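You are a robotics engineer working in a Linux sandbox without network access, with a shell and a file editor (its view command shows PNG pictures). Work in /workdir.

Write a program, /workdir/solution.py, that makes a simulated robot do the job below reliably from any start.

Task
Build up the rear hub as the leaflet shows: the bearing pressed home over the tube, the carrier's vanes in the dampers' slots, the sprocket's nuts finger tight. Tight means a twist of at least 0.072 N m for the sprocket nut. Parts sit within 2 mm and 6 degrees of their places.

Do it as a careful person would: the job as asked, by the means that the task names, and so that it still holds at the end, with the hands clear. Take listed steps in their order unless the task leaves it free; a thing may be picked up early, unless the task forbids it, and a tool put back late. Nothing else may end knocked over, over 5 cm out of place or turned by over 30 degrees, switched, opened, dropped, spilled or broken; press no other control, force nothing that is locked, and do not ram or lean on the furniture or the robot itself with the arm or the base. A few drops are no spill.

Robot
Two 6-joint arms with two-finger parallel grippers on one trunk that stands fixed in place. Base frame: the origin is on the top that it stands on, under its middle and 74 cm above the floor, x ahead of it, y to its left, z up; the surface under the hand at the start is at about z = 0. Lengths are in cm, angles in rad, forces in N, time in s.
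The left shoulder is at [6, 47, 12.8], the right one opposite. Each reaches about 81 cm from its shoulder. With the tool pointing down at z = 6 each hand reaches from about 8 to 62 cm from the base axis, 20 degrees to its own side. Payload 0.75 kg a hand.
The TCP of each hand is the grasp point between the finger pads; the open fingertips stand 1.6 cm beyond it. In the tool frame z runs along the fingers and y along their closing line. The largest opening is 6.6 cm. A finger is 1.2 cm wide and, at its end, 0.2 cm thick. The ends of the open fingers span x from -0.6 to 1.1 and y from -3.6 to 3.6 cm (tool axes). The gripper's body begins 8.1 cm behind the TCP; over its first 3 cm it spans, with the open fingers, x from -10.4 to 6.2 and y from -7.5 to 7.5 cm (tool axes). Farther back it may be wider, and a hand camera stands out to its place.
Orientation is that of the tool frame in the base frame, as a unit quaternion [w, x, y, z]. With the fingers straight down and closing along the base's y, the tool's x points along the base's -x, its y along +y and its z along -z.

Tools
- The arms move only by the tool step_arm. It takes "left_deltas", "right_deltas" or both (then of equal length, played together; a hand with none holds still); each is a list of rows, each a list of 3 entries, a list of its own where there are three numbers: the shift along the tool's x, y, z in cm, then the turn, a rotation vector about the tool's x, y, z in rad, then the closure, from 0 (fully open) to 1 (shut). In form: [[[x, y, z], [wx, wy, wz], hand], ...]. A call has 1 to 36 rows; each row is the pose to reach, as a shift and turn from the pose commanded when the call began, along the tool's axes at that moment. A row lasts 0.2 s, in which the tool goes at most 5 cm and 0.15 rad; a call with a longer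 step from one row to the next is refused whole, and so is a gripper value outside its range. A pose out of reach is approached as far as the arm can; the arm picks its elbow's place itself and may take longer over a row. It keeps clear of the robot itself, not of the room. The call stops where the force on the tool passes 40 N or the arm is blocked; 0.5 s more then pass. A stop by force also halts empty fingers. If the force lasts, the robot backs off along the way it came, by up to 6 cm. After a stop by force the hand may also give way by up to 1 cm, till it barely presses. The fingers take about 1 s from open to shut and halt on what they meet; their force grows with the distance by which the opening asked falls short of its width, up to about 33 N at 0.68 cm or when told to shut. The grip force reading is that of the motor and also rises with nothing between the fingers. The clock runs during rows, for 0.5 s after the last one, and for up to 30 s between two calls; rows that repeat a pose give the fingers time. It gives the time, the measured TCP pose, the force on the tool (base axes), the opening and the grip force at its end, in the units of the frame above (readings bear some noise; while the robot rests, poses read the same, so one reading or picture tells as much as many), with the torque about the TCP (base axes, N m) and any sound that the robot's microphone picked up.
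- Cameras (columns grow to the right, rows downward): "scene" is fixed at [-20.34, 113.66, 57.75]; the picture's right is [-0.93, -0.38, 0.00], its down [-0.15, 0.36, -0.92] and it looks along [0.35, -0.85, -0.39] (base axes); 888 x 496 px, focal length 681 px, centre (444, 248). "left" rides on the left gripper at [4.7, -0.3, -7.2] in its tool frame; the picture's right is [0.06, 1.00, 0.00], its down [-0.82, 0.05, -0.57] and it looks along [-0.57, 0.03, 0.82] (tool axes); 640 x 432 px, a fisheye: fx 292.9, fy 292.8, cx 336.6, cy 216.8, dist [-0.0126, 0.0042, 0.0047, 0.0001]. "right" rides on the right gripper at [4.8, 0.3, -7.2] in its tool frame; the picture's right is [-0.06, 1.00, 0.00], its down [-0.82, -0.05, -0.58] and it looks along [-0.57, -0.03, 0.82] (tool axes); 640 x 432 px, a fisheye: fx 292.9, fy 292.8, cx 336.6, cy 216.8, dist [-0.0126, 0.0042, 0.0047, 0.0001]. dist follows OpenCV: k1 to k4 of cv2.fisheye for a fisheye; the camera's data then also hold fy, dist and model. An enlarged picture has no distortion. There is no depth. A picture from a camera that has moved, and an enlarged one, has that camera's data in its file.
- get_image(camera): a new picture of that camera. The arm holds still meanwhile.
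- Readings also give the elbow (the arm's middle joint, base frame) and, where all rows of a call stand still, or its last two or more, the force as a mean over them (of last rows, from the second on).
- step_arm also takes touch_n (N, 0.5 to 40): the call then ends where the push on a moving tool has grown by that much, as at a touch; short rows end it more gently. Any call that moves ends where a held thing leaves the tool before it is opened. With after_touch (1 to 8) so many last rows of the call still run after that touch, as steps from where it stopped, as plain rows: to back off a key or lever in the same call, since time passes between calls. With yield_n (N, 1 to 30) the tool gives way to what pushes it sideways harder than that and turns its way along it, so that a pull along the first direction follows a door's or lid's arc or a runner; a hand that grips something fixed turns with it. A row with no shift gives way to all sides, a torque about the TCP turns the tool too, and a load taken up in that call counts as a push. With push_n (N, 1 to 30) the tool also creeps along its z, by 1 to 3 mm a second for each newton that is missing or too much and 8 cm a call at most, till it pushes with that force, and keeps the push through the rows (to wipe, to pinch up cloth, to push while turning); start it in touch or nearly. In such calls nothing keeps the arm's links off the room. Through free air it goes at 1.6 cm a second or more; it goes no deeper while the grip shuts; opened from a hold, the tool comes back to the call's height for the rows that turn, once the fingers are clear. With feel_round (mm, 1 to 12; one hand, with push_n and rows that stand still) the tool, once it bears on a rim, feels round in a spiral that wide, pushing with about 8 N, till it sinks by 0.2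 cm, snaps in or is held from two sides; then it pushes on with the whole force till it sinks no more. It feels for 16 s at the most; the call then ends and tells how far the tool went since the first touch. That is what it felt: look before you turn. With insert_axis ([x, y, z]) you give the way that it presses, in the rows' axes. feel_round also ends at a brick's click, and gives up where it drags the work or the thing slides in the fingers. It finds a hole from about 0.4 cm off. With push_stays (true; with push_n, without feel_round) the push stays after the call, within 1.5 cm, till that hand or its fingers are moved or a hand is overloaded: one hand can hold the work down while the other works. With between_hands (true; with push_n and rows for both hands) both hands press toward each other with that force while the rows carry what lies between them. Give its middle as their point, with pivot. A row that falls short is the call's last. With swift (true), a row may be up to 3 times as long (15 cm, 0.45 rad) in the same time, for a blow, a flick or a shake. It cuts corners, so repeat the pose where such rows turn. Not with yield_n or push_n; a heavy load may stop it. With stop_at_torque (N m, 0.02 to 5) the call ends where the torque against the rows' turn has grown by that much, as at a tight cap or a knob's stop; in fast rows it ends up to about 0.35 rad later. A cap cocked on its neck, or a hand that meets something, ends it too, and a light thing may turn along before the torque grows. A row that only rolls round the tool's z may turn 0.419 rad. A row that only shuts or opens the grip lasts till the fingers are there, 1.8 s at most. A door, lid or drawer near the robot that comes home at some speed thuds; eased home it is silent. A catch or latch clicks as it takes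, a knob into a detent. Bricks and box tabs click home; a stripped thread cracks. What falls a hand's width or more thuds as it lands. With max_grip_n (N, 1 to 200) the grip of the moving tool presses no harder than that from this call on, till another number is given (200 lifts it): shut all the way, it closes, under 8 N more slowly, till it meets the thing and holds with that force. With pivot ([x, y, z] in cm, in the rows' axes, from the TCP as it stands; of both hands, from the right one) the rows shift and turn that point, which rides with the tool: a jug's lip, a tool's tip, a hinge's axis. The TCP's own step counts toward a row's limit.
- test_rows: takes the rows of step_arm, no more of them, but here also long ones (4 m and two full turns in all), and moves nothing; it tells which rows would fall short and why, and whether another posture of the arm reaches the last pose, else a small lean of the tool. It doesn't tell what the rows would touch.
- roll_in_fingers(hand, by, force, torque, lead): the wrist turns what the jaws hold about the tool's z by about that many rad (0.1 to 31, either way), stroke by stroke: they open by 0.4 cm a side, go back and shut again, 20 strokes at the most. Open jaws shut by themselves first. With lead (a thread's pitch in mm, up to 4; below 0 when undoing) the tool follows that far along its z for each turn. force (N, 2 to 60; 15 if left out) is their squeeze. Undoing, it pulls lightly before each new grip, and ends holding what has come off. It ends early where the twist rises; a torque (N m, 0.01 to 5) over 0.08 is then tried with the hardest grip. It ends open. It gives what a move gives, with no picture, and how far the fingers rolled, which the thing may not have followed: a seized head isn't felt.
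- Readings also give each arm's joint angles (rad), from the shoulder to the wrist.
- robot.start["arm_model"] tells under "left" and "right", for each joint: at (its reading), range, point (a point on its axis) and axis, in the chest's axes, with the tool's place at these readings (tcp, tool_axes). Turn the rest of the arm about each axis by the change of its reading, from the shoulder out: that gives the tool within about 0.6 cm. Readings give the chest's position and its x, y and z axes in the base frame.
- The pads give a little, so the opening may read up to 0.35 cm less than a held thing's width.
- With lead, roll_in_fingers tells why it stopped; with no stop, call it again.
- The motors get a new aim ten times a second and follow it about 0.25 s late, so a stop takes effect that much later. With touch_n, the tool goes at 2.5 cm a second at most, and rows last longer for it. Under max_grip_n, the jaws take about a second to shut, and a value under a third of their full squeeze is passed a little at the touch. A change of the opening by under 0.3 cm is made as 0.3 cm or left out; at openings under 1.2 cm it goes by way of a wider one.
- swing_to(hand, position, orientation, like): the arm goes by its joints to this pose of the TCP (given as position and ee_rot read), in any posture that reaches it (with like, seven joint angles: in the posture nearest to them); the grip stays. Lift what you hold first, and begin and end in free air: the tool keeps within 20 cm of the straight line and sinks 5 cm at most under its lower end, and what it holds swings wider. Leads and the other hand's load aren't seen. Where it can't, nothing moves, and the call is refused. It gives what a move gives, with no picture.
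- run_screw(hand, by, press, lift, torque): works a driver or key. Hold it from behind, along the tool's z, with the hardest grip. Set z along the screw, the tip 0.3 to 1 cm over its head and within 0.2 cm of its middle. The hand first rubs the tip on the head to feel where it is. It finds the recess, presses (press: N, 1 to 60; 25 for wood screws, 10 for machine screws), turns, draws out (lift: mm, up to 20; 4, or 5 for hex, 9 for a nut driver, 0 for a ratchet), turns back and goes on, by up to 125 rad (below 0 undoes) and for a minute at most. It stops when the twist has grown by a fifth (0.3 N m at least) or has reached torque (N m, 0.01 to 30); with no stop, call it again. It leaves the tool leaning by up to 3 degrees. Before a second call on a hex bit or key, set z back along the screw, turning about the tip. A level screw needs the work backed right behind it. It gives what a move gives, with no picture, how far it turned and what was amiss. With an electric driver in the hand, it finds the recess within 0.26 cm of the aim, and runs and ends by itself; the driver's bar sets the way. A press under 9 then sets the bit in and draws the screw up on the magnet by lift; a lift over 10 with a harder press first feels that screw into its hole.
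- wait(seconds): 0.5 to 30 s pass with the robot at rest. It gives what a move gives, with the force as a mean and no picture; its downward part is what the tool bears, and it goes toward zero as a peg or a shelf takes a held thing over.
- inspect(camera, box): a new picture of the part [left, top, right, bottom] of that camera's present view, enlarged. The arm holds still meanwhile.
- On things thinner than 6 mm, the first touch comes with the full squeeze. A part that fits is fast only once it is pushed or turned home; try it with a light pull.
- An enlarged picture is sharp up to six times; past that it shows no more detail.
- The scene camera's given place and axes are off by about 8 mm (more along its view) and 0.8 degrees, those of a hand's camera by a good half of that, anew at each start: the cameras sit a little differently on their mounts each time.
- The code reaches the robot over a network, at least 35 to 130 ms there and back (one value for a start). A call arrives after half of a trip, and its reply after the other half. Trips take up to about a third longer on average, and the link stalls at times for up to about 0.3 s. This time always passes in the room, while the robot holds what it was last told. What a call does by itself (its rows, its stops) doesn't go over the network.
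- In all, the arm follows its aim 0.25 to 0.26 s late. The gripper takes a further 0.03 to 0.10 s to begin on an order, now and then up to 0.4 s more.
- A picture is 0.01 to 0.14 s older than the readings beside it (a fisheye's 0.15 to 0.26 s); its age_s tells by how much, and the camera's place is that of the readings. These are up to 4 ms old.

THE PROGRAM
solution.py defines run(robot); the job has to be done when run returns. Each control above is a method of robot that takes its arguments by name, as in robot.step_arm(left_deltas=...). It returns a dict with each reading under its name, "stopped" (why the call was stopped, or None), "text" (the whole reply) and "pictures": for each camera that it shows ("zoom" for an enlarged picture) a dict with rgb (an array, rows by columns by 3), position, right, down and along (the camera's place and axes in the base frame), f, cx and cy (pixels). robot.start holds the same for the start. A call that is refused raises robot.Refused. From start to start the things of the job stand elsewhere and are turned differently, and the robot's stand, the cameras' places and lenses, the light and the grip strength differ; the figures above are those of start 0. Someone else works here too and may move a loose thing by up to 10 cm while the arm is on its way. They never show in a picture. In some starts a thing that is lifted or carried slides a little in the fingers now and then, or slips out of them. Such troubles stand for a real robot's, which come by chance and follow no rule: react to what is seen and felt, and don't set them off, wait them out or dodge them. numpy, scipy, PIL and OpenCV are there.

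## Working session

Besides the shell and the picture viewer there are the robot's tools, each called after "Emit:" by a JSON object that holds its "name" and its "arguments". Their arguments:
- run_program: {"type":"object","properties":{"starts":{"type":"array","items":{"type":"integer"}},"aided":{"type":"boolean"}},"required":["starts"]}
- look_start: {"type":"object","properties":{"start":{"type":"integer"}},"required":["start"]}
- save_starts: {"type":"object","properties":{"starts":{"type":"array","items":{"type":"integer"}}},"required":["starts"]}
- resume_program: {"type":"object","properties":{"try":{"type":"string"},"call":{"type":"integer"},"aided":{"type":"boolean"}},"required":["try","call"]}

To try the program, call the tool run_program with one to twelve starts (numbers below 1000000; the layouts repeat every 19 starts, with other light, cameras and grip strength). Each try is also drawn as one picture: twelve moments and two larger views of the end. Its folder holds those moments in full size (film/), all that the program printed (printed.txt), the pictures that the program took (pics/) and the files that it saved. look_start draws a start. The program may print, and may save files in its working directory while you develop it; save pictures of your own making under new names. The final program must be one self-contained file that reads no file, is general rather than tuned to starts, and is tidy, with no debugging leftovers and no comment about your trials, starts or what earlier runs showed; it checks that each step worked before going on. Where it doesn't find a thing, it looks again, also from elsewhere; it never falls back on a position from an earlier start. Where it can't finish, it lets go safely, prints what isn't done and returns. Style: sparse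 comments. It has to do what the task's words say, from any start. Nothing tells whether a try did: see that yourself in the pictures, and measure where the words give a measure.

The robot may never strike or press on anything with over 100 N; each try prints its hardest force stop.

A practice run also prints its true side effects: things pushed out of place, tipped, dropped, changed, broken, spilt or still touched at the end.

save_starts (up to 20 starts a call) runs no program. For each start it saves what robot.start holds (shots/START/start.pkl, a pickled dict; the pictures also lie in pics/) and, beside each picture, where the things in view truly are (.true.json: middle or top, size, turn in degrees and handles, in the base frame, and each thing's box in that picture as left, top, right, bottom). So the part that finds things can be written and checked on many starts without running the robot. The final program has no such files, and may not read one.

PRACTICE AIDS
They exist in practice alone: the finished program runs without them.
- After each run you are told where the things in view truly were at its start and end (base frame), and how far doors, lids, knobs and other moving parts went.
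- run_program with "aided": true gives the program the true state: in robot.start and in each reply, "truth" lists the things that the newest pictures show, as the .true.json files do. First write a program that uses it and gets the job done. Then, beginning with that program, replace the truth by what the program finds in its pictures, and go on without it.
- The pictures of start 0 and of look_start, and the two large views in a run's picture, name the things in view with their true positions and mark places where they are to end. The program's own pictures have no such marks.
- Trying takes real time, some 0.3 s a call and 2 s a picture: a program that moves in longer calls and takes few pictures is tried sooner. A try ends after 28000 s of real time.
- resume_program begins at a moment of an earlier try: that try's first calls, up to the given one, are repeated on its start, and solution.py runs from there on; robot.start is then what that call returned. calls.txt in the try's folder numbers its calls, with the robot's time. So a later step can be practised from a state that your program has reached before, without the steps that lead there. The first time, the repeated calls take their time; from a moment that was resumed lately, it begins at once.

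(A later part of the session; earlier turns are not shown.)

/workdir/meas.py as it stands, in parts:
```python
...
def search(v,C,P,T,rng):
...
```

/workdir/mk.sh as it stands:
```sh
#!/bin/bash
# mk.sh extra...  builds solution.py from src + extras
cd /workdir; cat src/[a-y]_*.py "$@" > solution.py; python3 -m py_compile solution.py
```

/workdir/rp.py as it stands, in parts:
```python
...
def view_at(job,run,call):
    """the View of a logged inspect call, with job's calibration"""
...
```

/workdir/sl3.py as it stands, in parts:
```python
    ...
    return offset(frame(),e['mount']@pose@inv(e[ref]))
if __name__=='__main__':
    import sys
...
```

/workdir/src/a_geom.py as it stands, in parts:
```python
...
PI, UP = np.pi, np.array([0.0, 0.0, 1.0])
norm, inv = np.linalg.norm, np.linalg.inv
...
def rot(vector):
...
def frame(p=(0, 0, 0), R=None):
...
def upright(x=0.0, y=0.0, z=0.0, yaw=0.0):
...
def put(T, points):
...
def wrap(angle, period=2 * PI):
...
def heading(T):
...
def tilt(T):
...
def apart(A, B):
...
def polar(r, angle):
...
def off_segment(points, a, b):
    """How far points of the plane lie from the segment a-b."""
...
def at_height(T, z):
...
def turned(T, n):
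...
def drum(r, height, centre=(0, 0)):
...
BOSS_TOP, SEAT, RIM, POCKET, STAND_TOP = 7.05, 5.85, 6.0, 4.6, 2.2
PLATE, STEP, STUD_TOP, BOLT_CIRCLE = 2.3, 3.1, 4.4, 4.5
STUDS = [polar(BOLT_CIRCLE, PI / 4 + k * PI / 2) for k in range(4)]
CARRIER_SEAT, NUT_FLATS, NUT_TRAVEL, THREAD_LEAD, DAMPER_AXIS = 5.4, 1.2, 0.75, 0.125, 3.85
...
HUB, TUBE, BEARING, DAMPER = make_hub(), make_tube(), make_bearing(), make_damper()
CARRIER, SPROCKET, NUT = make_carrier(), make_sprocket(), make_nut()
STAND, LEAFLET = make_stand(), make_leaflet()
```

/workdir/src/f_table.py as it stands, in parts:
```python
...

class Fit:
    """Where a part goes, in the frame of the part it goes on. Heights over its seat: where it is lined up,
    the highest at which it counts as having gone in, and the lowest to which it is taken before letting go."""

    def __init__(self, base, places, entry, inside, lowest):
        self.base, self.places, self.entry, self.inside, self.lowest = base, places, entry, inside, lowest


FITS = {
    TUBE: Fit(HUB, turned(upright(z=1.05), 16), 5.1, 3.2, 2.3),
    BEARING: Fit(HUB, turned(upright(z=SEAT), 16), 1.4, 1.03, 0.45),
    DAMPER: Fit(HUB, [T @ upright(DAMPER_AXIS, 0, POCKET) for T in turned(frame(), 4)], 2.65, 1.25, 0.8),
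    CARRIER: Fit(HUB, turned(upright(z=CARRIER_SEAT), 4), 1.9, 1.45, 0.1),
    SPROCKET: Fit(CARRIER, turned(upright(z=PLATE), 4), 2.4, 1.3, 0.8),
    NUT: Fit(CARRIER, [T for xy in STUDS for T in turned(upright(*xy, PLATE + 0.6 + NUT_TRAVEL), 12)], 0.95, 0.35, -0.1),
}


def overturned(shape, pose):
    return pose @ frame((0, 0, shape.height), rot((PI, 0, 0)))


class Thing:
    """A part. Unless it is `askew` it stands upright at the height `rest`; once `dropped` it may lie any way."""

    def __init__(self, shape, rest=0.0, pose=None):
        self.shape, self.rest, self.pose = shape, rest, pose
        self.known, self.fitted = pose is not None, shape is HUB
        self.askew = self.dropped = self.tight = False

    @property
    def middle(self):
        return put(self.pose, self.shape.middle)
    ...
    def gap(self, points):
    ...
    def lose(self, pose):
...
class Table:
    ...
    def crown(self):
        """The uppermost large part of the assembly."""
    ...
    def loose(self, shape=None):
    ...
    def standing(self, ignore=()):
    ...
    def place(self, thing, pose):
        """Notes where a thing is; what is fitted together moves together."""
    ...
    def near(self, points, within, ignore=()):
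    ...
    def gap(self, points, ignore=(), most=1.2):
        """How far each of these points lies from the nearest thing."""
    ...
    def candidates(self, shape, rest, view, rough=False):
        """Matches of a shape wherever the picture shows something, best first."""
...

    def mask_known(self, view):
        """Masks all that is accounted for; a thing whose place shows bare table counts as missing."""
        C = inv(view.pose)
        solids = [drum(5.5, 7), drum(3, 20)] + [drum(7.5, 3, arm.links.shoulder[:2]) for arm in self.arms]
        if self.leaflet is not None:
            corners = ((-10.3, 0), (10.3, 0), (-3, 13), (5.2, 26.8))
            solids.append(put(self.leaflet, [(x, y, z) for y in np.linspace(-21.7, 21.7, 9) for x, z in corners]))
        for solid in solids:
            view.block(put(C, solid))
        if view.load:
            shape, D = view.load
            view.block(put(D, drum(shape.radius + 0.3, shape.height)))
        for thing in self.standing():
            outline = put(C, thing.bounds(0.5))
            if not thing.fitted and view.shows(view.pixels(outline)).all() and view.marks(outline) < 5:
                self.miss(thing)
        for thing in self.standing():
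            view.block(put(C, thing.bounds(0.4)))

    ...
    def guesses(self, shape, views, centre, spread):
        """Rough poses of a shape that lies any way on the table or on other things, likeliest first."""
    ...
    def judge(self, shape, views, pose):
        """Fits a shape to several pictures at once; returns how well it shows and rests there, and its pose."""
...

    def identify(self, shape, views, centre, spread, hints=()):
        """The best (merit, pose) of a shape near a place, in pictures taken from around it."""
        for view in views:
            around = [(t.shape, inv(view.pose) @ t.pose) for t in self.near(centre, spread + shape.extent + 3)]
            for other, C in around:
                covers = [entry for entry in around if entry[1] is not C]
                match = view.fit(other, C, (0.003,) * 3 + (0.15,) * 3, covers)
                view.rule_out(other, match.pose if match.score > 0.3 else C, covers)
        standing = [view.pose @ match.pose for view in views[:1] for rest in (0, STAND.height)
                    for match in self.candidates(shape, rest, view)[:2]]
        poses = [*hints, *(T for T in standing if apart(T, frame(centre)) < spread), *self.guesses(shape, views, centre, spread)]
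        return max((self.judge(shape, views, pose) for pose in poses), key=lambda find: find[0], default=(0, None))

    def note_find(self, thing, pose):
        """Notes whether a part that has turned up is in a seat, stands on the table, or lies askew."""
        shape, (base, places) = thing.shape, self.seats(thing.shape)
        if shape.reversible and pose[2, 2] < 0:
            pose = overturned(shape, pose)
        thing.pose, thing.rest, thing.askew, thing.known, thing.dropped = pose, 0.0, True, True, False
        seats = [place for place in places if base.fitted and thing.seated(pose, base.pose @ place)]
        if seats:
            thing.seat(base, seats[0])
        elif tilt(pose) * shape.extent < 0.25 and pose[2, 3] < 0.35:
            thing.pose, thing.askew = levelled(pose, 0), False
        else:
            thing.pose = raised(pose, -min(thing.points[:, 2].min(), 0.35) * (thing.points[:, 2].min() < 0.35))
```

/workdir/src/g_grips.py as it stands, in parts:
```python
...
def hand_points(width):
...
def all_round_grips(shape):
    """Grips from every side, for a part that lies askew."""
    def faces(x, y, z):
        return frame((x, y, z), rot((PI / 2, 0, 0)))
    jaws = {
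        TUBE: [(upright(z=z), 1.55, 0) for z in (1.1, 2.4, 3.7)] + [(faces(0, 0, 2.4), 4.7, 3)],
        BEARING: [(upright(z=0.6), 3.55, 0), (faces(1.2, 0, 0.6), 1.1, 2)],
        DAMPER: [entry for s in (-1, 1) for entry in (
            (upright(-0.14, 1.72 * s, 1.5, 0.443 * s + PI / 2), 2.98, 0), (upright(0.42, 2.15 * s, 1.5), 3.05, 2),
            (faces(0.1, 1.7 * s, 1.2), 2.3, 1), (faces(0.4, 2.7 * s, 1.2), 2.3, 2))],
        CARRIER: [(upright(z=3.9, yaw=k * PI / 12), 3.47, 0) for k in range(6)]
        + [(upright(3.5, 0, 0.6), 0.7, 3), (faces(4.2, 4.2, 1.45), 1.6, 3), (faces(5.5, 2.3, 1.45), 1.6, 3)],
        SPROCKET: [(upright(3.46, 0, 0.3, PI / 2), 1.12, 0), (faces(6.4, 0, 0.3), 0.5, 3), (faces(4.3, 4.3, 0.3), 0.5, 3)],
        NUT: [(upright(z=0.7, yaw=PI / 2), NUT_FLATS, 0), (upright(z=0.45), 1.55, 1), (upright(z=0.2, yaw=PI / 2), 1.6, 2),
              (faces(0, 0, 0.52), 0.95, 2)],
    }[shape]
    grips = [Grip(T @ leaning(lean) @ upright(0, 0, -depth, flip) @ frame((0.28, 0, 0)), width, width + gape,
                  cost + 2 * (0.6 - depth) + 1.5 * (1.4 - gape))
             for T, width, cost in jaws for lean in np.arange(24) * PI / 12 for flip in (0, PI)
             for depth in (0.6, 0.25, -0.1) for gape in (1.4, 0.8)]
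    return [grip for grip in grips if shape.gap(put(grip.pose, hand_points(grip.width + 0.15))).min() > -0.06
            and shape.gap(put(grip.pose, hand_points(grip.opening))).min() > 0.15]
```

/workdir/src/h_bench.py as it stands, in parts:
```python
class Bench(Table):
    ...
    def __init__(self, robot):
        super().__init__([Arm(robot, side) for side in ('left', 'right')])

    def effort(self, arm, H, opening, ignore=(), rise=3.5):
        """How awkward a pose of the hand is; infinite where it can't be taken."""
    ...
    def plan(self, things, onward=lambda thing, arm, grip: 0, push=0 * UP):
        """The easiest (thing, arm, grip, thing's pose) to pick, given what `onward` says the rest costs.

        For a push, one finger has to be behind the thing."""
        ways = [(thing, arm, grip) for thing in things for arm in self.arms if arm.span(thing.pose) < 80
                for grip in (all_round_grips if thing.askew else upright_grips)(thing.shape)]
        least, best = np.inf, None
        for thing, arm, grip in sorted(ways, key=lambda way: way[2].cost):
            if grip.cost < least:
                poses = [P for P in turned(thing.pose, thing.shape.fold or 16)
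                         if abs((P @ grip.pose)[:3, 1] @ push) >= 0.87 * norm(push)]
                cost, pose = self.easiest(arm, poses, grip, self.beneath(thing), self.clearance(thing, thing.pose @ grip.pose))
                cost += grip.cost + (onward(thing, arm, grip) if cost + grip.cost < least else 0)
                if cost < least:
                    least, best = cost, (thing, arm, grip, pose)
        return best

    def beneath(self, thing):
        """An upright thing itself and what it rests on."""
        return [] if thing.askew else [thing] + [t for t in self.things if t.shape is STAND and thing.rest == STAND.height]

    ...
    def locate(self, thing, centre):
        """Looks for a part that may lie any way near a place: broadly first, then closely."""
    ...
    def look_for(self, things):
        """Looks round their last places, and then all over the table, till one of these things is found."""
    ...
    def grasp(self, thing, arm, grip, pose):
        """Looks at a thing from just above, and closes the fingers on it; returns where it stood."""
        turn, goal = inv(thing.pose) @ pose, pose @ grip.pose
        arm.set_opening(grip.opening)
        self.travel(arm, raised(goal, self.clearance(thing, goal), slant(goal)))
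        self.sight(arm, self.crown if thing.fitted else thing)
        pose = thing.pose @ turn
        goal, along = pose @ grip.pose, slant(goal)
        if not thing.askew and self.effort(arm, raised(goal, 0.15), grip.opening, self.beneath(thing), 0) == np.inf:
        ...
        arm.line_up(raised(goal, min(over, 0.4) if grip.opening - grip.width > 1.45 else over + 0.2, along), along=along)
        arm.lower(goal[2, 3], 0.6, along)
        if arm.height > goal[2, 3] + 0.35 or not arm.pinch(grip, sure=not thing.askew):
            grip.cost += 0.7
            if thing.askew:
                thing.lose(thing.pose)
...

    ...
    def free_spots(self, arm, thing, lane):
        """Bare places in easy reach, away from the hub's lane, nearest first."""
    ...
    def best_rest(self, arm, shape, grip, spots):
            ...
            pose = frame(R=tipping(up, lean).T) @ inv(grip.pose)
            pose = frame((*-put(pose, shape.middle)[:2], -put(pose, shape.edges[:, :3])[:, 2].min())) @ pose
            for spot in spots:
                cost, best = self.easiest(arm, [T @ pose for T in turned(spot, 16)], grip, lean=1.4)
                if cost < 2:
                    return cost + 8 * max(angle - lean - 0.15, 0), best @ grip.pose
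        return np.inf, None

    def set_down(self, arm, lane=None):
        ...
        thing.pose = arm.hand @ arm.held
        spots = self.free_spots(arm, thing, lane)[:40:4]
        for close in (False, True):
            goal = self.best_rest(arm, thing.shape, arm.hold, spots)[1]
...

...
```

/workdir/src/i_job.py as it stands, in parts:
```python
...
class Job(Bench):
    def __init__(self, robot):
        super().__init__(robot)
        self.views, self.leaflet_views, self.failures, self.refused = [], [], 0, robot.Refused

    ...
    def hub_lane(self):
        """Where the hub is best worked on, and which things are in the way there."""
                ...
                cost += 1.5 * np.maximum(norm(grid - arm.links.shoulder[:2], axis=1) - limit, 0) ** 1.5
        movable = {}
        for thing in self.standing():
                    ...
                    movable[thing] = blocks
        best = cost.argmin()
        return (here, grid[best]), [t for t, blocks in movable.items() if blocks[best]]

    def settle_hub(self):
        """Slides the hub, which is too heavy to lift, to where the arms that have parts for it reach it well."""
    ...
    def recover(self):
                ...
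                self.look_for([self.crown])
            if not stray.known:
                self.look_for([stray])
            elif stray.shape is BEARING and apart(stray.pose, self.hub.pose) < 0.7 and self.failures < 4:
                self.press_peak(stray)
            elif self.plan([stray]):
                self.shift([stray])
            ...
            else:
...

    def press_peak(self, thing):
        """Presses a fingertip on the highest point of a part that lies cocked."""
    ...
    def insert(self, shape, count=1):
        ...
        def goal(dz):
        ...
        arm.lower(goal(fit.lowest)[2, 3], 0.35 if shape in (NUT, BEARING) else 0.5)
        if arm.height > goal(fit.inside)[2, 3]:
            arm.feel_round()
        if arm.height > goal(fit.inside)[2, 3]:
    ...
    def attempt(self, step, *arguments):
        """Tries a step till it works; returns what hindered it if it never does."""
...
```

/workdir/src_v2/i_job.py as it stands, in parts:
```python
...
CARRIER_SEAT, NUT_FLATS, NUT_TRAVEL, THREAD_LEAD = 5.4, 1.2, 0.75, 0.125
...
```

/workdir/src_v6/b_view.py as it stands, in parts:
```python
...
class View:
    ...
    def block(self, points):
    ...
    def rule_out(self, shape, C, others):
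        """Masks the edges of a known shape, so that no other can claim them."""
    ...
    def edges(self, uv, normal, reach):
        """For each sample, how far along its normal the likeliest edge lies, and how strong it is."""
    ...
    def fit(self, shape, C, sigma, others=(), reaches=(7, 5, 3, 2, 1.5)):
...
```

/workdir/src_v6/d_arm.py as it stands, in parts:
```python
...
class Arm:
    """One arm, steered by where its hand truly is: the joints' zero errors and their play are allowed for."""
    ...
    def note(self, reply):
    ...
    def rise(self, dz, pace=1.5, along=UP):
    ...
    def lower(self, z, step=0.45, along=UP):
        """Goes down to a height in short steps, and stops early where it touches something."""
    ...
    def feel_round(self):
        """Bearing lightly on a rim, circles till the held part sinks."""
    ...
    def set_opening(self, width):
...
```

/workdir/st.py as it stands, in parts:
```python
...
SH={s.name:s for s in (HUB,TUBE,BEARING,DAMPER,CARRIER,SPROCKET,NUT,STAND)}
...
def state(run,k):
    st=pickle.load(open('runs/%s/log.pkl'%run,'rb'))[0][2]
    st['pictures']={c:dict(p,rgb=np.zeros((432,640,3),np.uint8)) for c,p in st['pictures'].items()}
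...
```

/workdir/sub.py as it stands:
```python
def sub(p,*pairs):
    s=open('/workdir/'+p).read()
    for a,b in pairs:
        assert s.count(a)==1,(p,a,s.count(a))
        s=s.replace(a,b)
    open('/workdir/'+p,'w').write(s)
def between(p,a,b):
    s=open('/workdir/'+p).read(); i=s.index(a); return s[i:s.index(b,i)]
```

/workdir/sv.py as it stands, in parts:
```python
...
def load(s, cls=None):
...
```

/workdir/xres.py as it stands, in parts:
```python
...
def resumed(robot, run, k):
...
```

```bash
cd /workdir && cat > d5.py <<'EOF'
# replays broad identify calls of finished runs; truth = the pose of the FIND that followed (or given)
from st import *
from rp import view_at
import re,glob,sys,time
def cases(runs):
    for run in runs:
        L=open('runs/%s/trace.txt'%run).read().split('\n'); step=0; log=pickle.load(open('runs/%s/log.pkl'%run,'rb'))
        for l in L:
            m=re.match(r' *\d+ STEP (\d+)',l)
            if m: step=int(m[1])
            m=re.match(r' *(\d+) +identify (\w+) (\d) \[(.*?)\] (\S+) -> (\S+) \(\'\((\S+) (\S+) (\S+) .*true d\((\S+) (\S+)\) z\[(\S+), (\S+)\]',l)
            if m and m[5]=='12.0' and m[3]=='3':
                n=int(m[1]); calls=[i for i in range(n+1) if log[i][0]=='inspect'][-3:]
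                yield run,step,m[2],calls,np.array(m[4].split(),float),float(m[6]),l
def go(c):
    run,step,name,calls,centre,old,l=c
    job=state(run,step); shape=SH[name]
    log=pickle.load(open('runs/%s/log.pkl'%run,'rb'))
    vs=[view_at(job,run,k) for k in calls]
    for t in job.loose(shape): t.known=False
    t0=time.time(); m,P=job.identify(shape,vs,centre,12)
    return '%s %4d %s c%s old %.2f new %.2f (%s) tilt %.0f yaw %.0f %.0fs'%(run[4:],calls[-1],name[:4],centre[:2].round(),old,m,np.round(put(P,shape.middle),1) if P is not None else '',np.degrees(tilt(P)) if P is not None else 0,np.degrees(wrap(heading(P),PI/2)) if P is not None else 0,time.time()-t0)
if __name__=='__main__':
    import multiprocessing as mp
    C=[c for c in cases(sys.argv[2:]) if c[2]==sys.argv[1]]
    if os.environ.get('UPTO'): C=[c for c in C if c[3][-1]<int(os.environ['UPTO']) or '272' in c[0]]
    print('\n'.join(mp.Pool(2).map(go,C,1)))
EOF
cat > /tmp/e5.py <<'EOF'
from sub import *
sub('src/f_table.py',
(between('src/f_table.py',"    def mask_known(self, view):","        if view.load:"),
'''    def mask_fixtures(self, view):
        solids = [drum(5.5, 7), drum(3, 20)] + [drum(7.5, 3, arm.links.shoulder[:2]) for arm in self.arms]
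        if self.leaflet is not None:
            corners = ((-10.3, 0), (10.3, 0), (-3, 13), (5.2, 26.8))
            solids.append(put(self.leaflet, [(x, y, z) for y in np.linspace(-21.7, 21.7, 9) for x, z in corners]))
        for solid in solids:
            view.block(put(inv(view.pose), solid))

    def mask_known(self, view):
        """Masks all that is accounted for; a thing whose place shows bare table counts as missing."""
        C = inv(view.pose)
        self.mask_fixtures(view)
'''),
(between('src/f_table.py',"    def identify(self","    def note_find"),
'''    def identify(self, shape, views, centre, spread, hints=()):
        """The best (merit, pose) of a shape near a place, in pictures taken from around it."""
        for view in views:
            self.mask_fixtures(view)
            around = [(t.shape, inv(view.pose) @ t.pose) for t in self.near(centre, spread + shape.extent + 3)]
            for other, C in around:
                covers = [entry for entry in around if entry[1] is not C]
                match = view.fit(other, C, (0.003,) * 3 + (0.15,) * 3, covers)
                view.rule_out(other, match.pose if match.score > 0.3 else C, covers)
        level = [view.pose @ match.pose for view in views[:2] for rest in (0, STAND.height, self.crown.top)
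                 for match in self.candidates(shape, rest, view, rough=rest > 5)[:2]]
        poses = [*hints, *(T for T in level if apart(T, frame(centre)) < spread), *self.guesses(shape, views, centre, spread)]
        finds = sorted((self.judge(shape, views, pose) for pose in poses), key=lambda find: -find[0])
        if shape.radius > 5:
            finds += [self.judge(shape, views, pose @ upright(yaw=turn)) for _, pose in finds[:4] for turn in shape.turns]
        return max(finds, key=lambda find: find[0], default=(0, None))

'''))
EOF
PYTHONPATH=. python3 /tmp/e5.py; UPTO=430 timeout 570 python3 d5.py sprocket 037_start263 037_start268 037_start272 036_start256
```

```text
start268  340 spro c[22.  1.] old -0.03 new 0.51 ([21.6  0.7 10.2]) tilt 3 yaw 4 32s
start268  384 spro c[30.  5.] old -0.01 new 0.45 ([21.6  0.8 10.2]) tilt 3 yaw 4 32s
start268  391 spro c[30. -5.] old -0.04 new 0.42 ([21.6  0.8 10.1]) tilt 2 yaw 4 26s
start268  399 spro c[5. 5.] old 0.07 new -0.07 ([18.5 10.7 11.7]) tilt 77 yaw -41 23s
start268  405 spro c[40. 25.] old 0.08 new -0.10 ([43.1 26.3  7. ]) tilt 97 yaw -1 12s
start268  412 spro c[ 30. -15.] old -0.00 new -0.03 ([28.  -4.1  8.1]) tilt 84 yaw -45 25s
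start268  419 spro c[20. 10.] old -0.06 new 0.45 ([21.5  0.8 10.2]) tilt 3 yaw 4 22s
start268  425 spro c[21.  0.] old -0.07 new 0.52 ([21.6  0.7 10.2]) tilt 2 yaw 4 29s
start272  373 spro c[27.  3.] old 0.13 new 0.44 ([28.4  3.5  7. ]) tilt 64 yaw 4 31s
start272  423 spro c[30.  5.] old -0.04 new -0.01 ([28.6  3.8  7. ]) tilt 83 yaw -7 24s
start272  430 spro c[35. -5.] old 0.27 new 0.03 ([28.   1.   9.9]) tilt 66 yaw -22 24s
start272  460 spro c[46.  4.] old 0.14 new -0.06 ([33.7  4.2  7.4]) tilt 78 yaw -6 21s
start272  509 spro c[35.  0.] old 0.24 new 0.45 ([28.4  3.5  7. ]) tilt 64 yaw 30 29s
start272  522 spro c[30. 10.] old -0.02 new -0.01 ([28.7  4.9  7.2]) tilt 92 yaw -43 23s
start272  528 spro c[60. 35.] old 0.06 new 0.14 ([60.  35.5  7.3]) tilt 86 yaw 10 6s
start272  534 spro c[15. 45.] old -0.01 new -0.08 ([18.3 44.7  6.8]) tilt 66 yaw 22 11s
start272  541 spro c[ 35. -10.] old 0.14 new -0.09 ([26.4 -7.3  9.3]) tilt 77 yaw -40 25s
start272  553 spro c[ 15. -45.] old -0.01 new -0.04 ([ 18.4 -45.8   6.5]) tilt 67 yaw 3 11s
start272  559 spro c[23. -0.] old 0.12 new 0.38 ([28.4  3.6  6.9]) tilt 64 yaw 4 26s
start272  609 spro c[35.  0.] old 0.30 new 0.46 ([28.4  3.6  6.9]) tilt 64 yaw 30 27s
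start272  623 spro c[25. 10.] old 0.44 new 0.07 ([28.3  3.8  7.7]) tilt 71 yaw 30 28s
start272  691 spro c[23. -1.] old 0.37 new -0.06 ([24.9 -5.  10.8]) tilt 72 yaw 1 24s
start256  321 spro c[38. 13.] old 0.13 new 0.51 ([37.6 12.2  2.6]) tilt 0 yaw -13 24s
start256  371 spro c[35. 10.] old 0.51 new 0.51 ([37.6 12.2  2.5]) tilt 0 yaw -13 26s
start256  419 spro c[45. 29.] old 0.07 new 0.59 ([44.7 28.7  0.4]) tilt 0 yaw -30 21s
```

```bash
cd /workdir && python3 - <<'EOF'
import re,glob,numpy as np,collections
D=collections.defaultdict(list); I=collections.defaultdict(list)
for f in glob.glob('runs/03[5-7]_*/trace.txt'):
    L=open(f).read().split('\n'); name=None; step=''
    for k,l in enumerate(L):
        m=re.search(r'STEP \d+ (\w+) (.*) t',l)
        if m: step=m[1]+m[2]
        m=re.search(r'GRASP (\w+)',l)
        if m: name=m[1]
        m=re.search(r'grasped .*\| \S+ \S+ (\S+)\]',l)
        if m and 'lower left' in L[k-1]: D[name].append((float(L[k-1].split()[3]),float(m[1])))
        if 'lower left' in l and k>0 and ' held ' in L[k-1] and 'SET DOWN' not in L[k-2]:
            I[name].append((float(l.split()[3]),'feel' in L[k+1], 'not go in' in L[k+2], any('not in its seat' in x or 'not on its stud' in x for x in L[k+1:k+6])))
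for n,v in D.items():
    v=np.array(v); print(n,len(v),'left pct',np.percentile(v[:,0],[0,5,50,95,100]).round(2),'z',np.percentile(v[:,1],[0,5,50,95,100]).round(2))
for n,v in I.items():
    v=np.array(v,float); print(n,len(v),'left',np.percentile(v[:,0],[0,25,50,75,90,100]).round(2),'feel',v[:,1].sum(),'not in',v[:,2].sum(),'bad seat',v[v[:,3]>0,0])
EOF
grep -B6 -A2 "does not go in" runs/03[5-7]_*/trace.txt | cut -c10-200 | grep -v "match\|lane\|GRASP\|grasped" | head -40
```

```text
damper 184 left pct [-0.24 -0.12  0.    0.07  0.08] z [-0.05 -0.02  0.06  0.19  0.31]
bearing 47 left pct [-0.28 -0.11  0.01  0.07  0.07] z [-0.06 -0.05  0.04  0.15  0.44]
hub 41 left pct [-0.19 -0.14  0.    0.07  0.34] z [-0.24 -0.01  0.07  0.2   0.22]
tube 56 left pct [-0.2  -0.09 -0.01  0.06  0.07] z [-0.05 -0.03  0.08  0.2   0.33]
carrier 86 left pct [-0.12 -0.08 -0.01  0.07  0.08] z [-0.11 -0.04  0.06  0.18  0.26]
sprocket 50 left pct [-0.14 -0.1   0.01  0.06  0.07] z [-0.07 -0.03  0.05  0.15  0.18]
nut 196 left pct [-0.35 -0.09  0.01  0.07  0.08] z [-0.08 -0.04  0.06  0.18  0.32]
tube 34 left [-0.09 -0.02  0.06  1.49  2.63  2.73] feel 15.0 not in 0.0 bad seat [2.63]
bearing 34 left [0.02 0.13 0.22 0.34 0.53 0.68] feel 3.0 not in 1.0 bad seat [0.43 0.31 0.52]
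damper 147 left [-0.2   0.03  0.16  0.28  0.39  1.51] feel 12.0 not in 2.0 bad seat [0.81 0.31 0.39 0.88 0.07 0.36]
carrier 32 left [-0.13 -0.    0.53  1.14  1.24  1.45] feel 2.0 not in 0.0 bad seat []
sprocket 28 left [-0.2  -0.06 -0.    0.03  1.09  1.31] feel 4.0 not in 0.0 bad seat []
nut 134 left [-0.02  0.14  0.22  0.84  0.92  0.99] feel 57.0 not in 1.0 bad seat []
start255/trace.txt- 223    held 0.26/0.75 slid 0.05 [0.46 0.03 -0.08 deg | 0.05 0.05 0.04] w 3.00 true d(0.5 0.2) z[9.9, 12.3] yaw 0 tilt 0
start255/trace.txt- 233    held 0.24/0.67 slid 0.02 [0.51 0.15 -0.18 deg | 0.05 0.05 0.03] w 3.00 true d(0.5 0.3) z[7.0, 9.5] yaw 1 tilt 1
start255/trace.txt- 234    lower left 1.50 push 6.0
start255/trace.txt- 235    feel z 7.48 : it sank and bears again, or is held from two sides; the commanded pose is now t
start255/trace.txt: 236 !! HITCH the damper does not go in
start255/trace.txt- 238    held 0.26/0.73 slid 0.02 [0.70 0.19 -0.23 deg | 0.05 0.06 0.04] w 3.00 true d(0.5 0.3) z[10.2, 12.7] yaw 0 tilt 1

start262/trace.txt- 249    held 0.08/0.69 slid 0.08 [-0.26 0.09 0.03 deg | -0.10 0.00 0.49] w 3.58 true d(0.1 -0.0) z[10.5, 11.8] yaw 0 tilt 1
start262/trace.txt- 255    held 0.10/0.72 slid 0.01 [-0.21 0.04 0.02 deg | -0.10 0.00 0.48] w 3.58 true d(0.1 -0.1) z[7.5, 8.7] yaw 0 tilt 0
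start262/trace.txt- 257    lower left 0.68 push 6.8
start262/trace.txt- 258    feel z 7.23 
start262/trace.txt: 259 !! HITCH the bearing does not go in
start262/trace.txt- 261 !! HITCH forced drop bearing (26.20 -2.02 11.53 | 55.8 tilt 0.3) hub dist 0.1

start264/trace.txt-1055    held 0.15/0.84 slid 0.11 [-0.26 -0.37 0.31 deg | 0.01 -0.18 0.15] w 1.22 true d(-0.5 -0.4) z[12.7, 13.8] yaw -1 tilt 1
start264/trace.txt-1065    held 0.11/0.84 slid 0.01 [-0.35 -0.35 0.29 deg | 0.01 -0.19 0.16] w 1.22 true d(-0.5 -0.5) z[9.8, 10.8] yaw -1 tilt 0
start264/trace.txt-1067    lower left 0.99 push 6.3
start264/trace.txt-1068    feel z 10.24 
start264/trace.txt:1069 !! HITCH the nut does not go in
start264/trace.txt-1070 !! HITCH forced drop nut (27.13 -6.51 11.77 | -161.9 tilt 0.1) hub dist 5.3

start273/trace.txt- 229    held 0.20/0.72 slid 0.16 [-0.31 -0.27 0.23 deg | 0.04 -0.02 0.18] w 2.96 true d(-0.2 0.1) z[10.1, 12.6] yaw -0 tilt 0
start273/trace.txt- 239    held 0.24/0.71 slid 0.02 [-0.29 -0.48 0.29 deg | 0.06 -0.03 0.18] w 2.96 true d(-0.1 0.1) z[7.1, 9.5] yaw 0 tilt 0
start273/trace.txt- 240    lower left 1.51 push 5.5
start273/trace.txt- 241    feel z 7.34 : it sank and bears again, or is held from two sides; the commanded pose is now t
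start273/trace.txt: 242 !! HITCH the damper does not go in
start273/trace.txt- 244    held 0.20/0.68 slid 0.04 [-0.36 -0.86 0.28 deg | 0.07 -0.03 0.19] w 2.96 true d(-0.1 0.1) z[10.1, 12.6] yaw 0 tilt 1
```

```bash
cd /workdir && cat xres.py devrobot.py; cat x12.py | head -30
```

```text
# ---- resume (dev only)
def resumed(robot, run, k):
    SH = {s.name: s for s in (HUB, TUBE, BEARING, DAMPER, CARRIER, SPROCKET, NUT, STAND)}
    now = robot.start; st = _pk.load(open('/workdir/runs/%s/log.pkl' % run, 'rb'))[0][2]
    st['pictures'] = {c: dict(p, rgb=np.zeros((432, 640, 3), np.uint8)) for c, p in st['pictures'].items()}
    robot.start = st; job = Job(robot); S = _pk.loads(_pk.load(open('/workdir/runs/%s/states.pkl' % run, 'rb'))[k][1]); job.leaflet = S['leaflet']
    for a, d in zip(job.arms, S['arms']): a.__dict__.update(d); a.finger_matches = [1]
    job.things = []
    for d in S['things']:
        t = Thing(SH[d['shape']]); t.__dict__.update({k: v for k, v in d.items() if k != 'shape'}); job.things.append(t)
    job.hub, job.carrier, job.sprocket = job.things[:3]
    return job


# ---- dev only
import pickle as _pk, time as _tm
np.set_printoptions(suppress=True, linewidth=170, precision=3)
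class Rec:
    def __init__(s, robot):
        s.r = robot; s.start = robot.start; s.Refused = robot.Refused; s.truth = {}; s.n = 0; s.npic = 0
        s.log = [('start', {}, s.strip(robot.start))]; s.see(robot.start); s.last_truth = robot.start.get('truth')
    def strip(s, r):
        o = {k: v for k, v in r.items() if k != 'pictures'}
        o['pictures'] = {c: {k: v for k, v in p.items() if k != 'rgb'} for c, p in r.get('pictures', {}).items()}
        return o
    def see(s, r):
        t = r.get('truth')
        if t: s.last_truth = t
    def things(s, name):
        t = s.last_truth; t = t['things'] if isinstance(t, dict) else t
        return [x for x in t if name in x['name']]
    def __getattr__(s, name):
        def call(**kw):
            try: r = getattr(s.r, name)(**kw)
            except s.Refused as e: T_('!! HITCH refused', str(e)[:200]); raise
            s.n += 1; s.npic += len(r.get('pictures', {})); s.see(r)
            s.log.append((name, kw, s.strip(r))); return r
        return call
    def save(s): _pk.dump(s.log, open('log.pkl', 'wb'))
def true_pose(t): return upright(t['centre'][0], t['centre'][1], t['foot_top_z'][0], np.radians(t['yaw']))
def fmt(T): return '(%.2f %.2f %.2f | %.1f tilt %.1f)' % (*T[:3, 3], np.degrees(heading(T)), np.degrees(tilt(T)))
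def fd(d): return '[%.2f %.2f %.2f deg | %.2f %.2f %.2f]' % (*np.degrees(d[:3]), *d[3:])

def _exp(robot):
    job = resumed(robot, '031_start230', 14); rng = np.random.default_rng(2)
    move = job.carrier_play()
    for k in range(21):
        variant = k % 3
        want = np.r_[0, 0, rng.uniform(-.01, .01), polar(0.05, rng.uniform(0, 6.3)), 0] if norm(move[3:]) > .1 else np.r_[0, 0, rng.uniform(-.015, .015), polar(0.15, rng.uniform(0, 6.3)), 0]
        try:
            way = variant == 1 and job.plan([job.carrier], push=job.hub.pose[:3, :3] @ (move - want)[3:]) or job.plan([job.carrier]); _, arm, grip, _ = way
            goal = job.grasp(*way) @ inv(job.carrier.pose) @ job.hub.pose @ nudge(move - want)
            job.sight(arm, job.sprocket, 0.4); n = _R.n
            G = goal @ inv(job.hub.pose) @ arm.hand
            if variant == 2:
                arm.bear(-7, 3); arm.slack = arm.slack * 0
                for _ in range(3):
                    arm.move(raised(G, 0.25), pace=0.5)
                    if apart(G, arm.hand) < 0.05: break
                f = arm.push; z = arm.height - G[2, 3]
                arm.move(G, pace=0.5); arm.jaws(grip.opening)
            else: f = z = 0; arm.drag(G, 0.05)
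            n = _R.n - n
            arm.rise(4)
            new = job.carrier_play()
            print('var', variant, 'n', n, 'asked', (move - want)[2:5].round(2), 'err %.2f %.2f' % (norm((want - new)[3:]), 4.5 * abs((want - new)[2])), '%.1f %.2f' % (f, z)); move = new
        except Hitch as e: print(e)
_run = _exp
```

```bash
cd /workdir && grep -c mask_fixtures src/f_table.py && cat > /tmp/e6.py <<'EOF'
from sub import *
sub('src/f_table.py',
(between('src/f_table.py',"class Fit:","def overturned"),
'''class Fit:
    """Where a part goes, in the frame of the part it goes on. Heights over its seat: where it is lined up, the highest
    at which it may have gone in, the highest at which it surely has, and the lowest to which it is taken."""

    def __init__(self, base, places, *heights):
        self.base, self.places = base, places
        self.entry, self.inside, self.sure, self.lowest = heights


FITS = {
    TUBE: Fit(HUB, turned(upright(z=1.05), 16), 5.1, 3.2, 3.2, 2.3),
    BEARING: Fit(HUB, turned(upright(z=SEAT), 16), 1.4, 1.03, 0.65, 0.45),
    DAMPER: Fit(HUB, [T @ upright(DAMPER_AXIS, 0, POCKET) for T in turned(frame(), 4)], 2.65, 1.25, 1.25, 0.8),
    CARRIER: Fit(HUB, turned(upright(z=CARRIER_SEAT), 4), 1.9, 1.45, 1.45, 0.1),
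    SPROCKET: Fit(CARRIER, turned(upright(z=PLATE), 4), 2.4, 1.3, 1.3, 0.8),
    NUT: Fit(CARRIER, [T for xy in STUDS for T in turned(upright(*xy, PLATE + SPROCKET.height + NUT_TRAVEL), 12)],
             0.95, 0.35, 0.35, -0.1),
}


'''),
("        self.askew = self.dropped = self.tight = False\n","        self.askew = self.dropped = self.tight = False\n        self.room = {NUT: 5.2, TUBE: 2.5, BEARING: 2.5, DAMPER: 1.5}.get(shape, 1.0)\n"),
('''stands upright at the height `rest`; once `dropped` it may lie any way."""''','''stands upright at the height `rest`; once `dropped` it may lie any way.
    `room` is how far off the hub the hand needs it."""'''))
sub('src/g_grips.py',("BEARING: [(upright(z=0.6), 3.55, 0), (faces","BEARING: [(upright(z=0.6), 3.55, 0), (upright(z=0.75), 3.55, 0.5), (faces"))
sub('src/h_bench.py',
("        super().__init__([Arm(robot, side) for side in ('left', 'right')])\n","        super().__init__([Arm(robot, side) for side in ('left', 'right')])\n        self.failures = 0\n"),
('''                         if abs((P @ grip.pose)[:3, 1] @ push) >= 0.87 * norm(push)]
''','''                         if abs((P @ grip.pose)[:3, 1] @ push) >= 0.87 * norm(push)
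                         and (not thing.askew or self.can_close(P @ grip.pose, grip, thing))]
'''),
("    def beneath(self, thing):",'''    def can_close(self, H, grip, thing):
        """Whether the fingers get to the thing without meeting another."""
        return H[2, 2] > 0.5 and self.gap(put(H, hand_points(grip.width + 0.3)), [thing]).min() > 0.08

    def beneath(self, thing):'''),
("        arm.lower(goal[2, 3], 0.6, along)\n","        arm.lower(goal[2, 3], 0.6, along)\n        if arm.height < goal[2, 3] - 0.18:\n            arm.rise(goal[2, 3] - arm.height, along=along)\n"),
("            pose = frame((*-put(pose, shape.middle)[:2], -put(pose, shape.edges[:, :3])[:, 2].min())) @ pose\n",
 "            foot, tips = put(pose, shape.edges[:, :3])[:, 2].min(), put(pose @ grip.pose, hand_points(grip.opening))[:, 2].min()\n"
 "            drop = np.clip(foot - tips, 0, 0.35 * (1 + self.failures // 3))\n"
 "            pose = frame((*-put(pose, shape.middle)[:2], drop - foot)) @ pose\n"),
("                if cost < 2:\n                    return cost + 8 * max(angle - lean - 0.15, 0), best @ grip.pose",
 "                if cost < 2 + self.failures // 3:\n                    return cost + 8 * max(angle - lean - 0.15, 0) + 8 * drop, best @ grip.pose"),
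("        spots = self.free_spots(arm, thing, lane)[:40:4]\n","        spots = self.free_spots(arm, thing, lane)[::4][:10 + 10 * self.failures]\n"))
sub('src/i_job.py',
("        self.views, self.leaflet_views, self.failures, self.refused = [], [], 0, robot.Refused","        self.views, self.leaflet_views, self.refused = [], [], robot.Refused"),
(between('src/i_job.py',"        movable = {}","        best = cost.argmin()"),
'''        for nut in self.loose(NUT):
            if nut.dropped:
                cost += 3 * np.maximum(12 - norm(grid - nut.xy, axis=1), 0)
        movable = {}
        for thing in (t for t in self.standing() if not t.fitted):
            touching, distance = HUB.radius + thing.shape.radius, norm(thing.xy - here)
            fixed = thing.shape in (STAND, SPROCKET)
            stuck = not fixed and distance < touching + 8 and not self.plan([thing])
            if stuck:
                thing.room = max(thing.room, distance - touching + 2.5)
            blocks = ((off_segment(thing.xy, here, grid) < min(touching + 1.2, distance - 0.1))
                      | (norm(grid - thing.xy, axis=1) < touching + max(thing.room, 6 * thing.askew)))
            if fixed or stuck or thing.askew:
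                cost += 100 * blocks
            else:
                cost += (6 if thing.shape is CARRIER else 2.5) * blocks
                movable[thing] = blocks
'''),
('''            if not stray.known:
                self.look_for([stray])
            elif stray.shape is BEARING and apart(stray.pose, self.hub.pose) < 0.7 and self.failures < 4:
                self.press_peak(stray)
''','''            if stray.shape is NUT and not stray.known:
                if not self.locate(stray, np.r_[stray.xy, 4]):
                    self.settle_hub()
                    self.look_for([stray])
            elif not stray.known:
                self.look_for([stray])
'''),
("        if arm.height > goal(fit.inside)[2, 3]:\n            arm.feel_round()","        if arm.height > goal(fit.sure)[2, 3]:\n            arm.feel_round()"))
EOF
PYTHONPATH=. python3 /tmp/e6.py && ./mk.sh && cat > d6.py <<'EOF'
from st import *
import time
job=state('037_start267',13); t=time.time(); print(job.hub_lane(), job.loose(NUT)[0].room, time.time()-t)
lane,_=job.hub_lane(); job.place(job.hub,upright(*lane[1],0,heading(job.hub.pose))); print(job.hub_lane(), job.plan(job.loose(NUT)))
for run,p,tl in (('037_start264',(24.34,-1.27,6.39),17),('037_start264',(24.29,-1.32,6.32),13),('037_start267',(19.94,1.05,6.53),12),('036_start258',(24.13,-0.96,6.68),11)):
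  for a in (0,1,2.2,4):
    job=state(run,2); b=job.loose(BEARING)[0]
    pose=frame((*job.hub.xy,p[2]),rot((*polar(np.radians(tl),a),0))); job.note_find(b,pose)
    t=time.time(); w=job.plan([b])
    if w: H=w[3]@w[2].pose; print(run,a,w[1].side,'z %.2f'%(H[2,3]-job.hub.top-job.hub.pose[2,3]),'cost %.1f'%w[2].cost,w[2].width,w[2].opening,'tilt %.0f'%np.degrees(tilt(H)),'y-slope %.2f'%H[2,1],'%.1fs'%(time.time()-t))
    else: print(run,a,None)
EOF
python3 d6.py
```

```text
3
((array([19.887,  0.891]), array([22., -1.])), []) 7.701856775648109 0.6890642642974854
((array([22., -1.]), array([22., -1.])), []) (<dev.Thing object at 0x7fc04d34e0d0>, <dev.Arm object at 0x7fc04d31cb90>, <dev.Grip object at 0x7fc04d31d090>, array([[ 0.869,  0.496,  0.   ,  7.356],
       [-0.496,  0.869,  0.   ,  5.201],
       [ 0.   ,  0.   ,  1.   ,  0.   ],
       [ 0.   ,  0.   ,  0.   ,  1.   ]]))
037_start264 0 right z 0.31 cost 1.9 3.55 4.949999999999999 tilt 2 y-slope 0.00 2.3s
037_start264 1 left z 0.29 cost 1.9 3.55 4.949999999999999 tilt 4 y-slope -0.06 2.2s
037_start264 2.2 right z 0.29 cost 1.9 3.55 4.949999999999999 tilt 3 y-slope 0.05 2.1s
037_start264 4 left z 0.31 cost 1.9 3.55 4.949999999999999 tilt 2 y-slope 0.02 2.1s
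037_start264 0 right z 0.23 cost 1.9 3.55 4.949999999999999 tilt 2 y-slope 0.00 2.4s
037_start264 1 left z 0.25 cost 1.9 3.55 4.949999999999999 tilt 4 y-slope -0.05 2.3s
037_start264 2.2 left z 0.23 cost 1.9 3.55 4.949999999999999 tilt 3 y-slope -0.03 2.1s
037_start264 4 left z 0.23 cost 1.9 3.55 4.949999999999999 tilt 2 y-slope 0.02 2.2s
037_start267 0 right z 0.28 cost 1.9 3.55 4.949999999999999 tilt 3 y-slope 0.00 2.2s
037_start267 1 left z 0.24 cost 1.9 3.55 4.949999999999999 tilt 12 y-slope -0.04 2.4s
037_start267 2.2 right z 0.31 cost 1.9 3.55 4.949999999999999 tilt 4 y-slope 0.03 2.6s
037_start267 4 left z 0.28 cost 1.9 3.55 4.949999999999999 tilt 3 y-slope 0.02 2.6s
036_start258 0 right z 0.29 cost 1.9 3.55 4.949999999999999 tilt 4 y-slope 0.00 2.6s
036_start258 1 left z 0.33 cost 1.9 3.55 4.949999999999999 tilt 5 y-slope -0.04 2.4s
036_start258 2.2 right z 0.33 cost 1.9 3.55 4.949999999999999 tilt 4 y-slope 0.03 2.5s
036_start258 4 left z 0.29 cost 1.9 3.55 4.949999999999999 tilt 4 y-slope 0.01 2.4s
```

```bash
cd /workdir && cat > x13.py <<'EOF'

def _exp(robot):
    now = robot.start
    import json
    best = None
    for run, call in (('037_start264', 233), ('037_start267', 207), ('036_start258', 265)):
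        L = _pk.load(open('/workdir/runs/%s/log.pkl' % run, 'rb'))[call][2]
        d = norm(np.array(L['right_position']) - now['right_position'])
        if best is None or d < best[0]: best = (d, run)
    job = resumed(robot, best[1], 2)
    for a in job.arms: a.note(now); a.set_opening(a.width); a.parked = a.height > 20; a.slack = np.zeros(6)
    b = job.loose(BEARING)[0]; b.lose(at_height(job.hub.pose, SEAT))
    print(best, job.attempt(job.insert, BEARING), job.attempt(job.press_bearing))
_run = _exp
EOF
./mk.sh devrobot.py xdev.py xres.py x13.py; sed -n 233,235p runs/037_start264/calls.txt; sed -n 207,209p runs/037_start267/calls.txt; sed -n 265,267p runs/036_start258/calls.txt
```

```text
233 402.0 s step_arm
234 402.1 s inspect
235 406.8 s step_arm
207 384.7 s step_arm
208 384.7 s inspect
209 389.4 s step_arm
265 446.4 s step_arm
266 446.5 s inspect
267 451.4 s step_arm
```

Emit:
{"name": "resume_program", "arguments": {"try": "037_start264", "call": 233, "aided": true}}

```text
start 264: the program ran to its end; ended at 528 s after 78 calls; force stops 0; side effects: none; picture: runs/038_start264/film.png
truly, at the start (base frame, cm): rear wheel hub middle [27.1, 7.1, 3.5], turned -6.0 degrees; distance tube middle [17.5, 18.7, 2.4], turned -109.0 degrees; rubber damper middle [52.3, -38.6, 1.2], turned 159.0 degrees; rubber damper middle [25.2, -34.0, 1.2], turned -123.0 degrees; rubber damper middle [35.9, -32.9, 1.2], turned 10.0 degrees; rubber damper middle [21.9, -23.5, 1.2], turned 176.0 degrees; sprocket carrier middle [40.9, -18.3, 2.3], turned -95.0 degrees; rear sprocket middle [39.5, 26.0, 2.5], turned -90.0 degrees; wheel bearing middle [22.8, -8.9, 0.6], turned -60.0 degrees; sprocket nut middle [21.4, 37.6, 0.5], turned 116.0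 degrees; sprocket nut middle [14.9, 7.0, 0.5], turned 78.0 degrees; sprocket nut middle [52.7, 23.5, 0.5], turned 93.0 degrees; sprocket nut middle [25.8, 23.1, 0.5], turned 143.0 degrees; leaflet middle [61.7, -1.6, 13.3], turned -87.0 degrees
truly, at the end (base frame, cm): rear wheel hub middle [23.8, -2.0, 3.5], turned -12.0 degrees; distance tube middle [23.7, -2.1, 3.4], turned -64.0 degrees; rubber damper middle [52.3, -38.6, 1.2], turned 159.0 degrees; rubber damper middle [25.2, -34.0, 1.2], turned -123.0 degrees; rubber damper middle [35.9, -32.9, 1.2], turned 10.0 degrees; rubber damper middle [21.9, -23.5, 1.2], turned 176.0 degrees; sprocket carrier middle [40.9, -18.3, 2.3], turned -95.0 degrees; rear sprocket middle [39.5, 26.0, 2.5], turned -90.0 degrees; wheel bearing middle [23.8, -2.0, 6.5], turned -62.0 degrees; sprocket nut middle [21.4, 37.6, 0.5], turned 116.0 degrees; sprocket nut middle [14.9, 7.0, 0.5], turned 78.0 degrees; sprocket nut middle [52.7, 23.5, 0.5], turned 93.0 degrees; sprocket nut middle [25.8, 23.1, 0.5], turned 143.0 degrees; leaflet middle [61.7, -1.6, 13.3], turned -87.0 degrees
(np.float64(0.03316624790355316), '037_start264') None None
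calls 78 hitches 0
```

Emit:
{"name": "resume_program", "arguments": {"try": "037_start267", "call": 207, "aided": true}}

```text
start 267: the program ran to its end; ended at 502 s after 73 calls; force stops 0; side effects: none; picture: runs/039_start267/film.png
truly, at the start (base frame, cm): rear wheel hub middle [29.2, 9.0, 3.5], turned -88.0 degrees; distance tube middle [15.8, 1.5, 2.4], turned -160.0 degrees; rubber damper middle [10.2, -20.0, 1.2], turned -155.0 degrees; rubber damper middle [7.1, -9.9, 1.2], turned 23.0 degrees; rubber damper middle [42.2, -19.3, 1.2], turned -36.0 degrees; rubber damper middle [35.6, -28.7, 1.2], turned -87.0 degrees; sprocket carrier middle [27.7, -12.7, 2.3], turned -77.0 degrees; rear sprocket middle [29.5, 26.0, 2.5], turned -90.0 degrees; wheel bearing middle [19.6, -34.3, 0.6], turned -117.0 degrees; sprocket nut middle [8.4, 32.2, 0.5], turned -35.0 degrees; sprocket nut middle [7.0, 5.1, 0.5], turned 94.0 degrees; sprocket nut middle [10.9, 8.5, 0.5], turned 78.0 degrees; sprocket nut middle [19.9, 36.7, 0.5], turned -11.0 degrees; leaflet middle [52.5, 7.6, 13.3], turned -89.0 degrees
truly, at the end (base frame, cm): rear wheel hub middle [19.7, 1.0, 3.5], turned -95.0 degrees; distance tube middle [19.6, 1.0, 3.4], turned -132.0 degrees; rubber damper middle [10.2, -20.0, 1.2], turned -155.0 degrees; rubber damper middle [7.1, -9.9, 1.2], turned 23.0 degrees; rubber damper middle [42.2, -19.3, 1.2], turned -36.0 degrees; rubber damper middle [35.6, -28.7, 1.2], turned -87.0 degrees; sprocket carrier middle [27.7, -12.7, 2.3], turned -77.0 degrees; rear sprocket middle [29.5, 26.0, 2.5], turned -90.0 degrees; wheel bearing middle [19.7, 1.0, 6.5], turned -66.0 degrees; sprocket nut middle [8.4, 32.2,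 0.5], turned -35.0 degrees; sprocket nut middle [7.0, 5.1, 0.5], turned 94.0 degrees; sprocket nut middle [11.6, 15.7, 0.5], turned 83.0 degrees; sprocket nut middle [19.9, 36.7, 0.5], turned -11.0 degrees; leaflet middle [52.5, 7.6, 13.3], turned -89.0 degrees
(np.float64(0.029999999999999655), '037_start267') None None
calls 73 hitches 0
```

Emit:
{"name": "resume_program", "arguments": {"try": "036_start258", "call": 265, "aided": true}}

```text
start 258: the program ran to its end; ended at 570 s after 71 calls; force stops 0; side effects: none; picture: runs/040_start258/film.png
truly, at the start (base frame, cm): rear wheel hub middle [30.0, -5.1, 3.5], turned -86.0 degrees; distance tube middle [38.5, -43.3, 2.4], turned 158.0 degrees; rubber damper middle [21.8, -19.2, 1.2], turned 24.0 degrees; rubber damper middle [21.5, -31.1, 1.2], turned -180.0 degrees; rubber damper middle [43.9, -7.6, 1.2], turned 159.0 degrees; rubber damper middle [22.5, -40.8, 1.2], turned -70.0 degrees; sprocket carrier middle [44.2, -23.7, 2.3], turned 36.0 degrees; rear sprocket middle [39.5, 16.0, 2.5], turned -90.0 degrees; wheel bearing middle [39.1, -37.7, 0.6], turned 180.0 degrees; sprocket nut middle [19.0, -0.6, 0.5], turned -120.0 degrees; sprocket nut middle [52.6, 5.4, 0.5], turned -4.0 degrees; sprocket nut middle [15.4, -0.5, 0.5], turned 110.0 degrees; sprocket nut middle [27.6, 31.5, 0.5], turned 124.0 degrees; leaflet middle [66.3, -1.7, 13.3], turned -89.0 degrees
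truly, at the end (base frame, cm): rear wheel hub middle [23.0, -1.3, 3.5], turned -86.0 degrees; distance tube middle [23.1, -1.4, 3.4], turned -126.0 degrees; rubber damper middle [21.8, -19.2, 1.2], turned 24.0 degrees; rubber damper middle [21.5, -31.1, 1.2], turned -180.0 degrees; rubber damper middle [43.9, -7.6, 1.2], turned 159.0 degrees; rubber damper middle [22.5, -40.8, 1.2], turned -70.0 degrees; sprocket carrier middle [44.2, -23.7, 2.3], turned 36.0 degrees; rear sprocket middle [39.5, 16.0, 2.5], turned -90.0 degrees; wheel bearing middle [23.0, -1.3, 6.5], turned -126.0 degrees; sprocket nut middle [19.1, 16.1, 0.5], turned -158.0 degrees; sprocket nut middle [52.6, 5.4, 0.5], turned -4.0 degrees; sprocket nut middle [10.9, 11.7, 0.5], turned 82.0 degrees; sprocket nut middle [27.6, 31.5, 0.5], turned 124.0 degrees; leaflet middle [66.3, -1.7, 13.3], turned -89.0 degrees
(np.float64(0.051961524227066964), '036_start258') None None
calls 71 hitches 0
```

```bash
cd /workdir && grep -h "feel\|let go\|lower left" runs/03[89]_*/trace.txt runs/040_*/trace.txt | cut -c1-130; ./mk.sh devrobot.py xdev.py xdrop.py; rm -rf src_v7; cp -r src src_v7
```

```text
  21    lower left -0.02 push 1.1
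  31    lower left 0.10 push 6.3
  31    let go (12.00 -14.31 -0.20 | -89.8 tilt 0.2) hand tilt 15
  41    lower left 0.04 push 2.2
  57    lower left 0.55 push 5.4
  58    feel z 6.99 : it sank and bears again, or is held from two sides; the commanded pose is now t
  58    let go (24.29 -1.49 6.32 | 78.1 tilt 1.1) hand tilt 1
  72    lower left 0.33 push 6.2
  21    lower left -0.05 push 1.2
  31    lower left 0.31 push 9.3
  31    let go (20.08 -23.96 0.01 | -112.8 tilt 0.2) hand tilt 14
  40    lower left -0.04 push 0.6
  56    lower left 0.53 push 5.6
  57    feel z 7.07 : it sank and bears again, or is held from two sides; the commanded pose is now t
  57    let go (19.92 0.96 6.50 | 83.6 tilt 0.8) hand tilt 1
  68    lower left 0.41 push 7.5
  20    lower left -0.14 push 1.8
  31    lower left 0.42 push 5.9
  31    let go (36.23 -13.84 0.12 | -134.8 tilt 0.3) hand tilt 15
  40    lower left -0.01 push 0.8
  54    lower left 0.21 push 8.2
  55    feel z 7.17 
  55    let go (23.99 -1.32 6.59 | 67.9 tilt 0.4) hand tilt 0
  66    lower left 0.53 push 6.6
```

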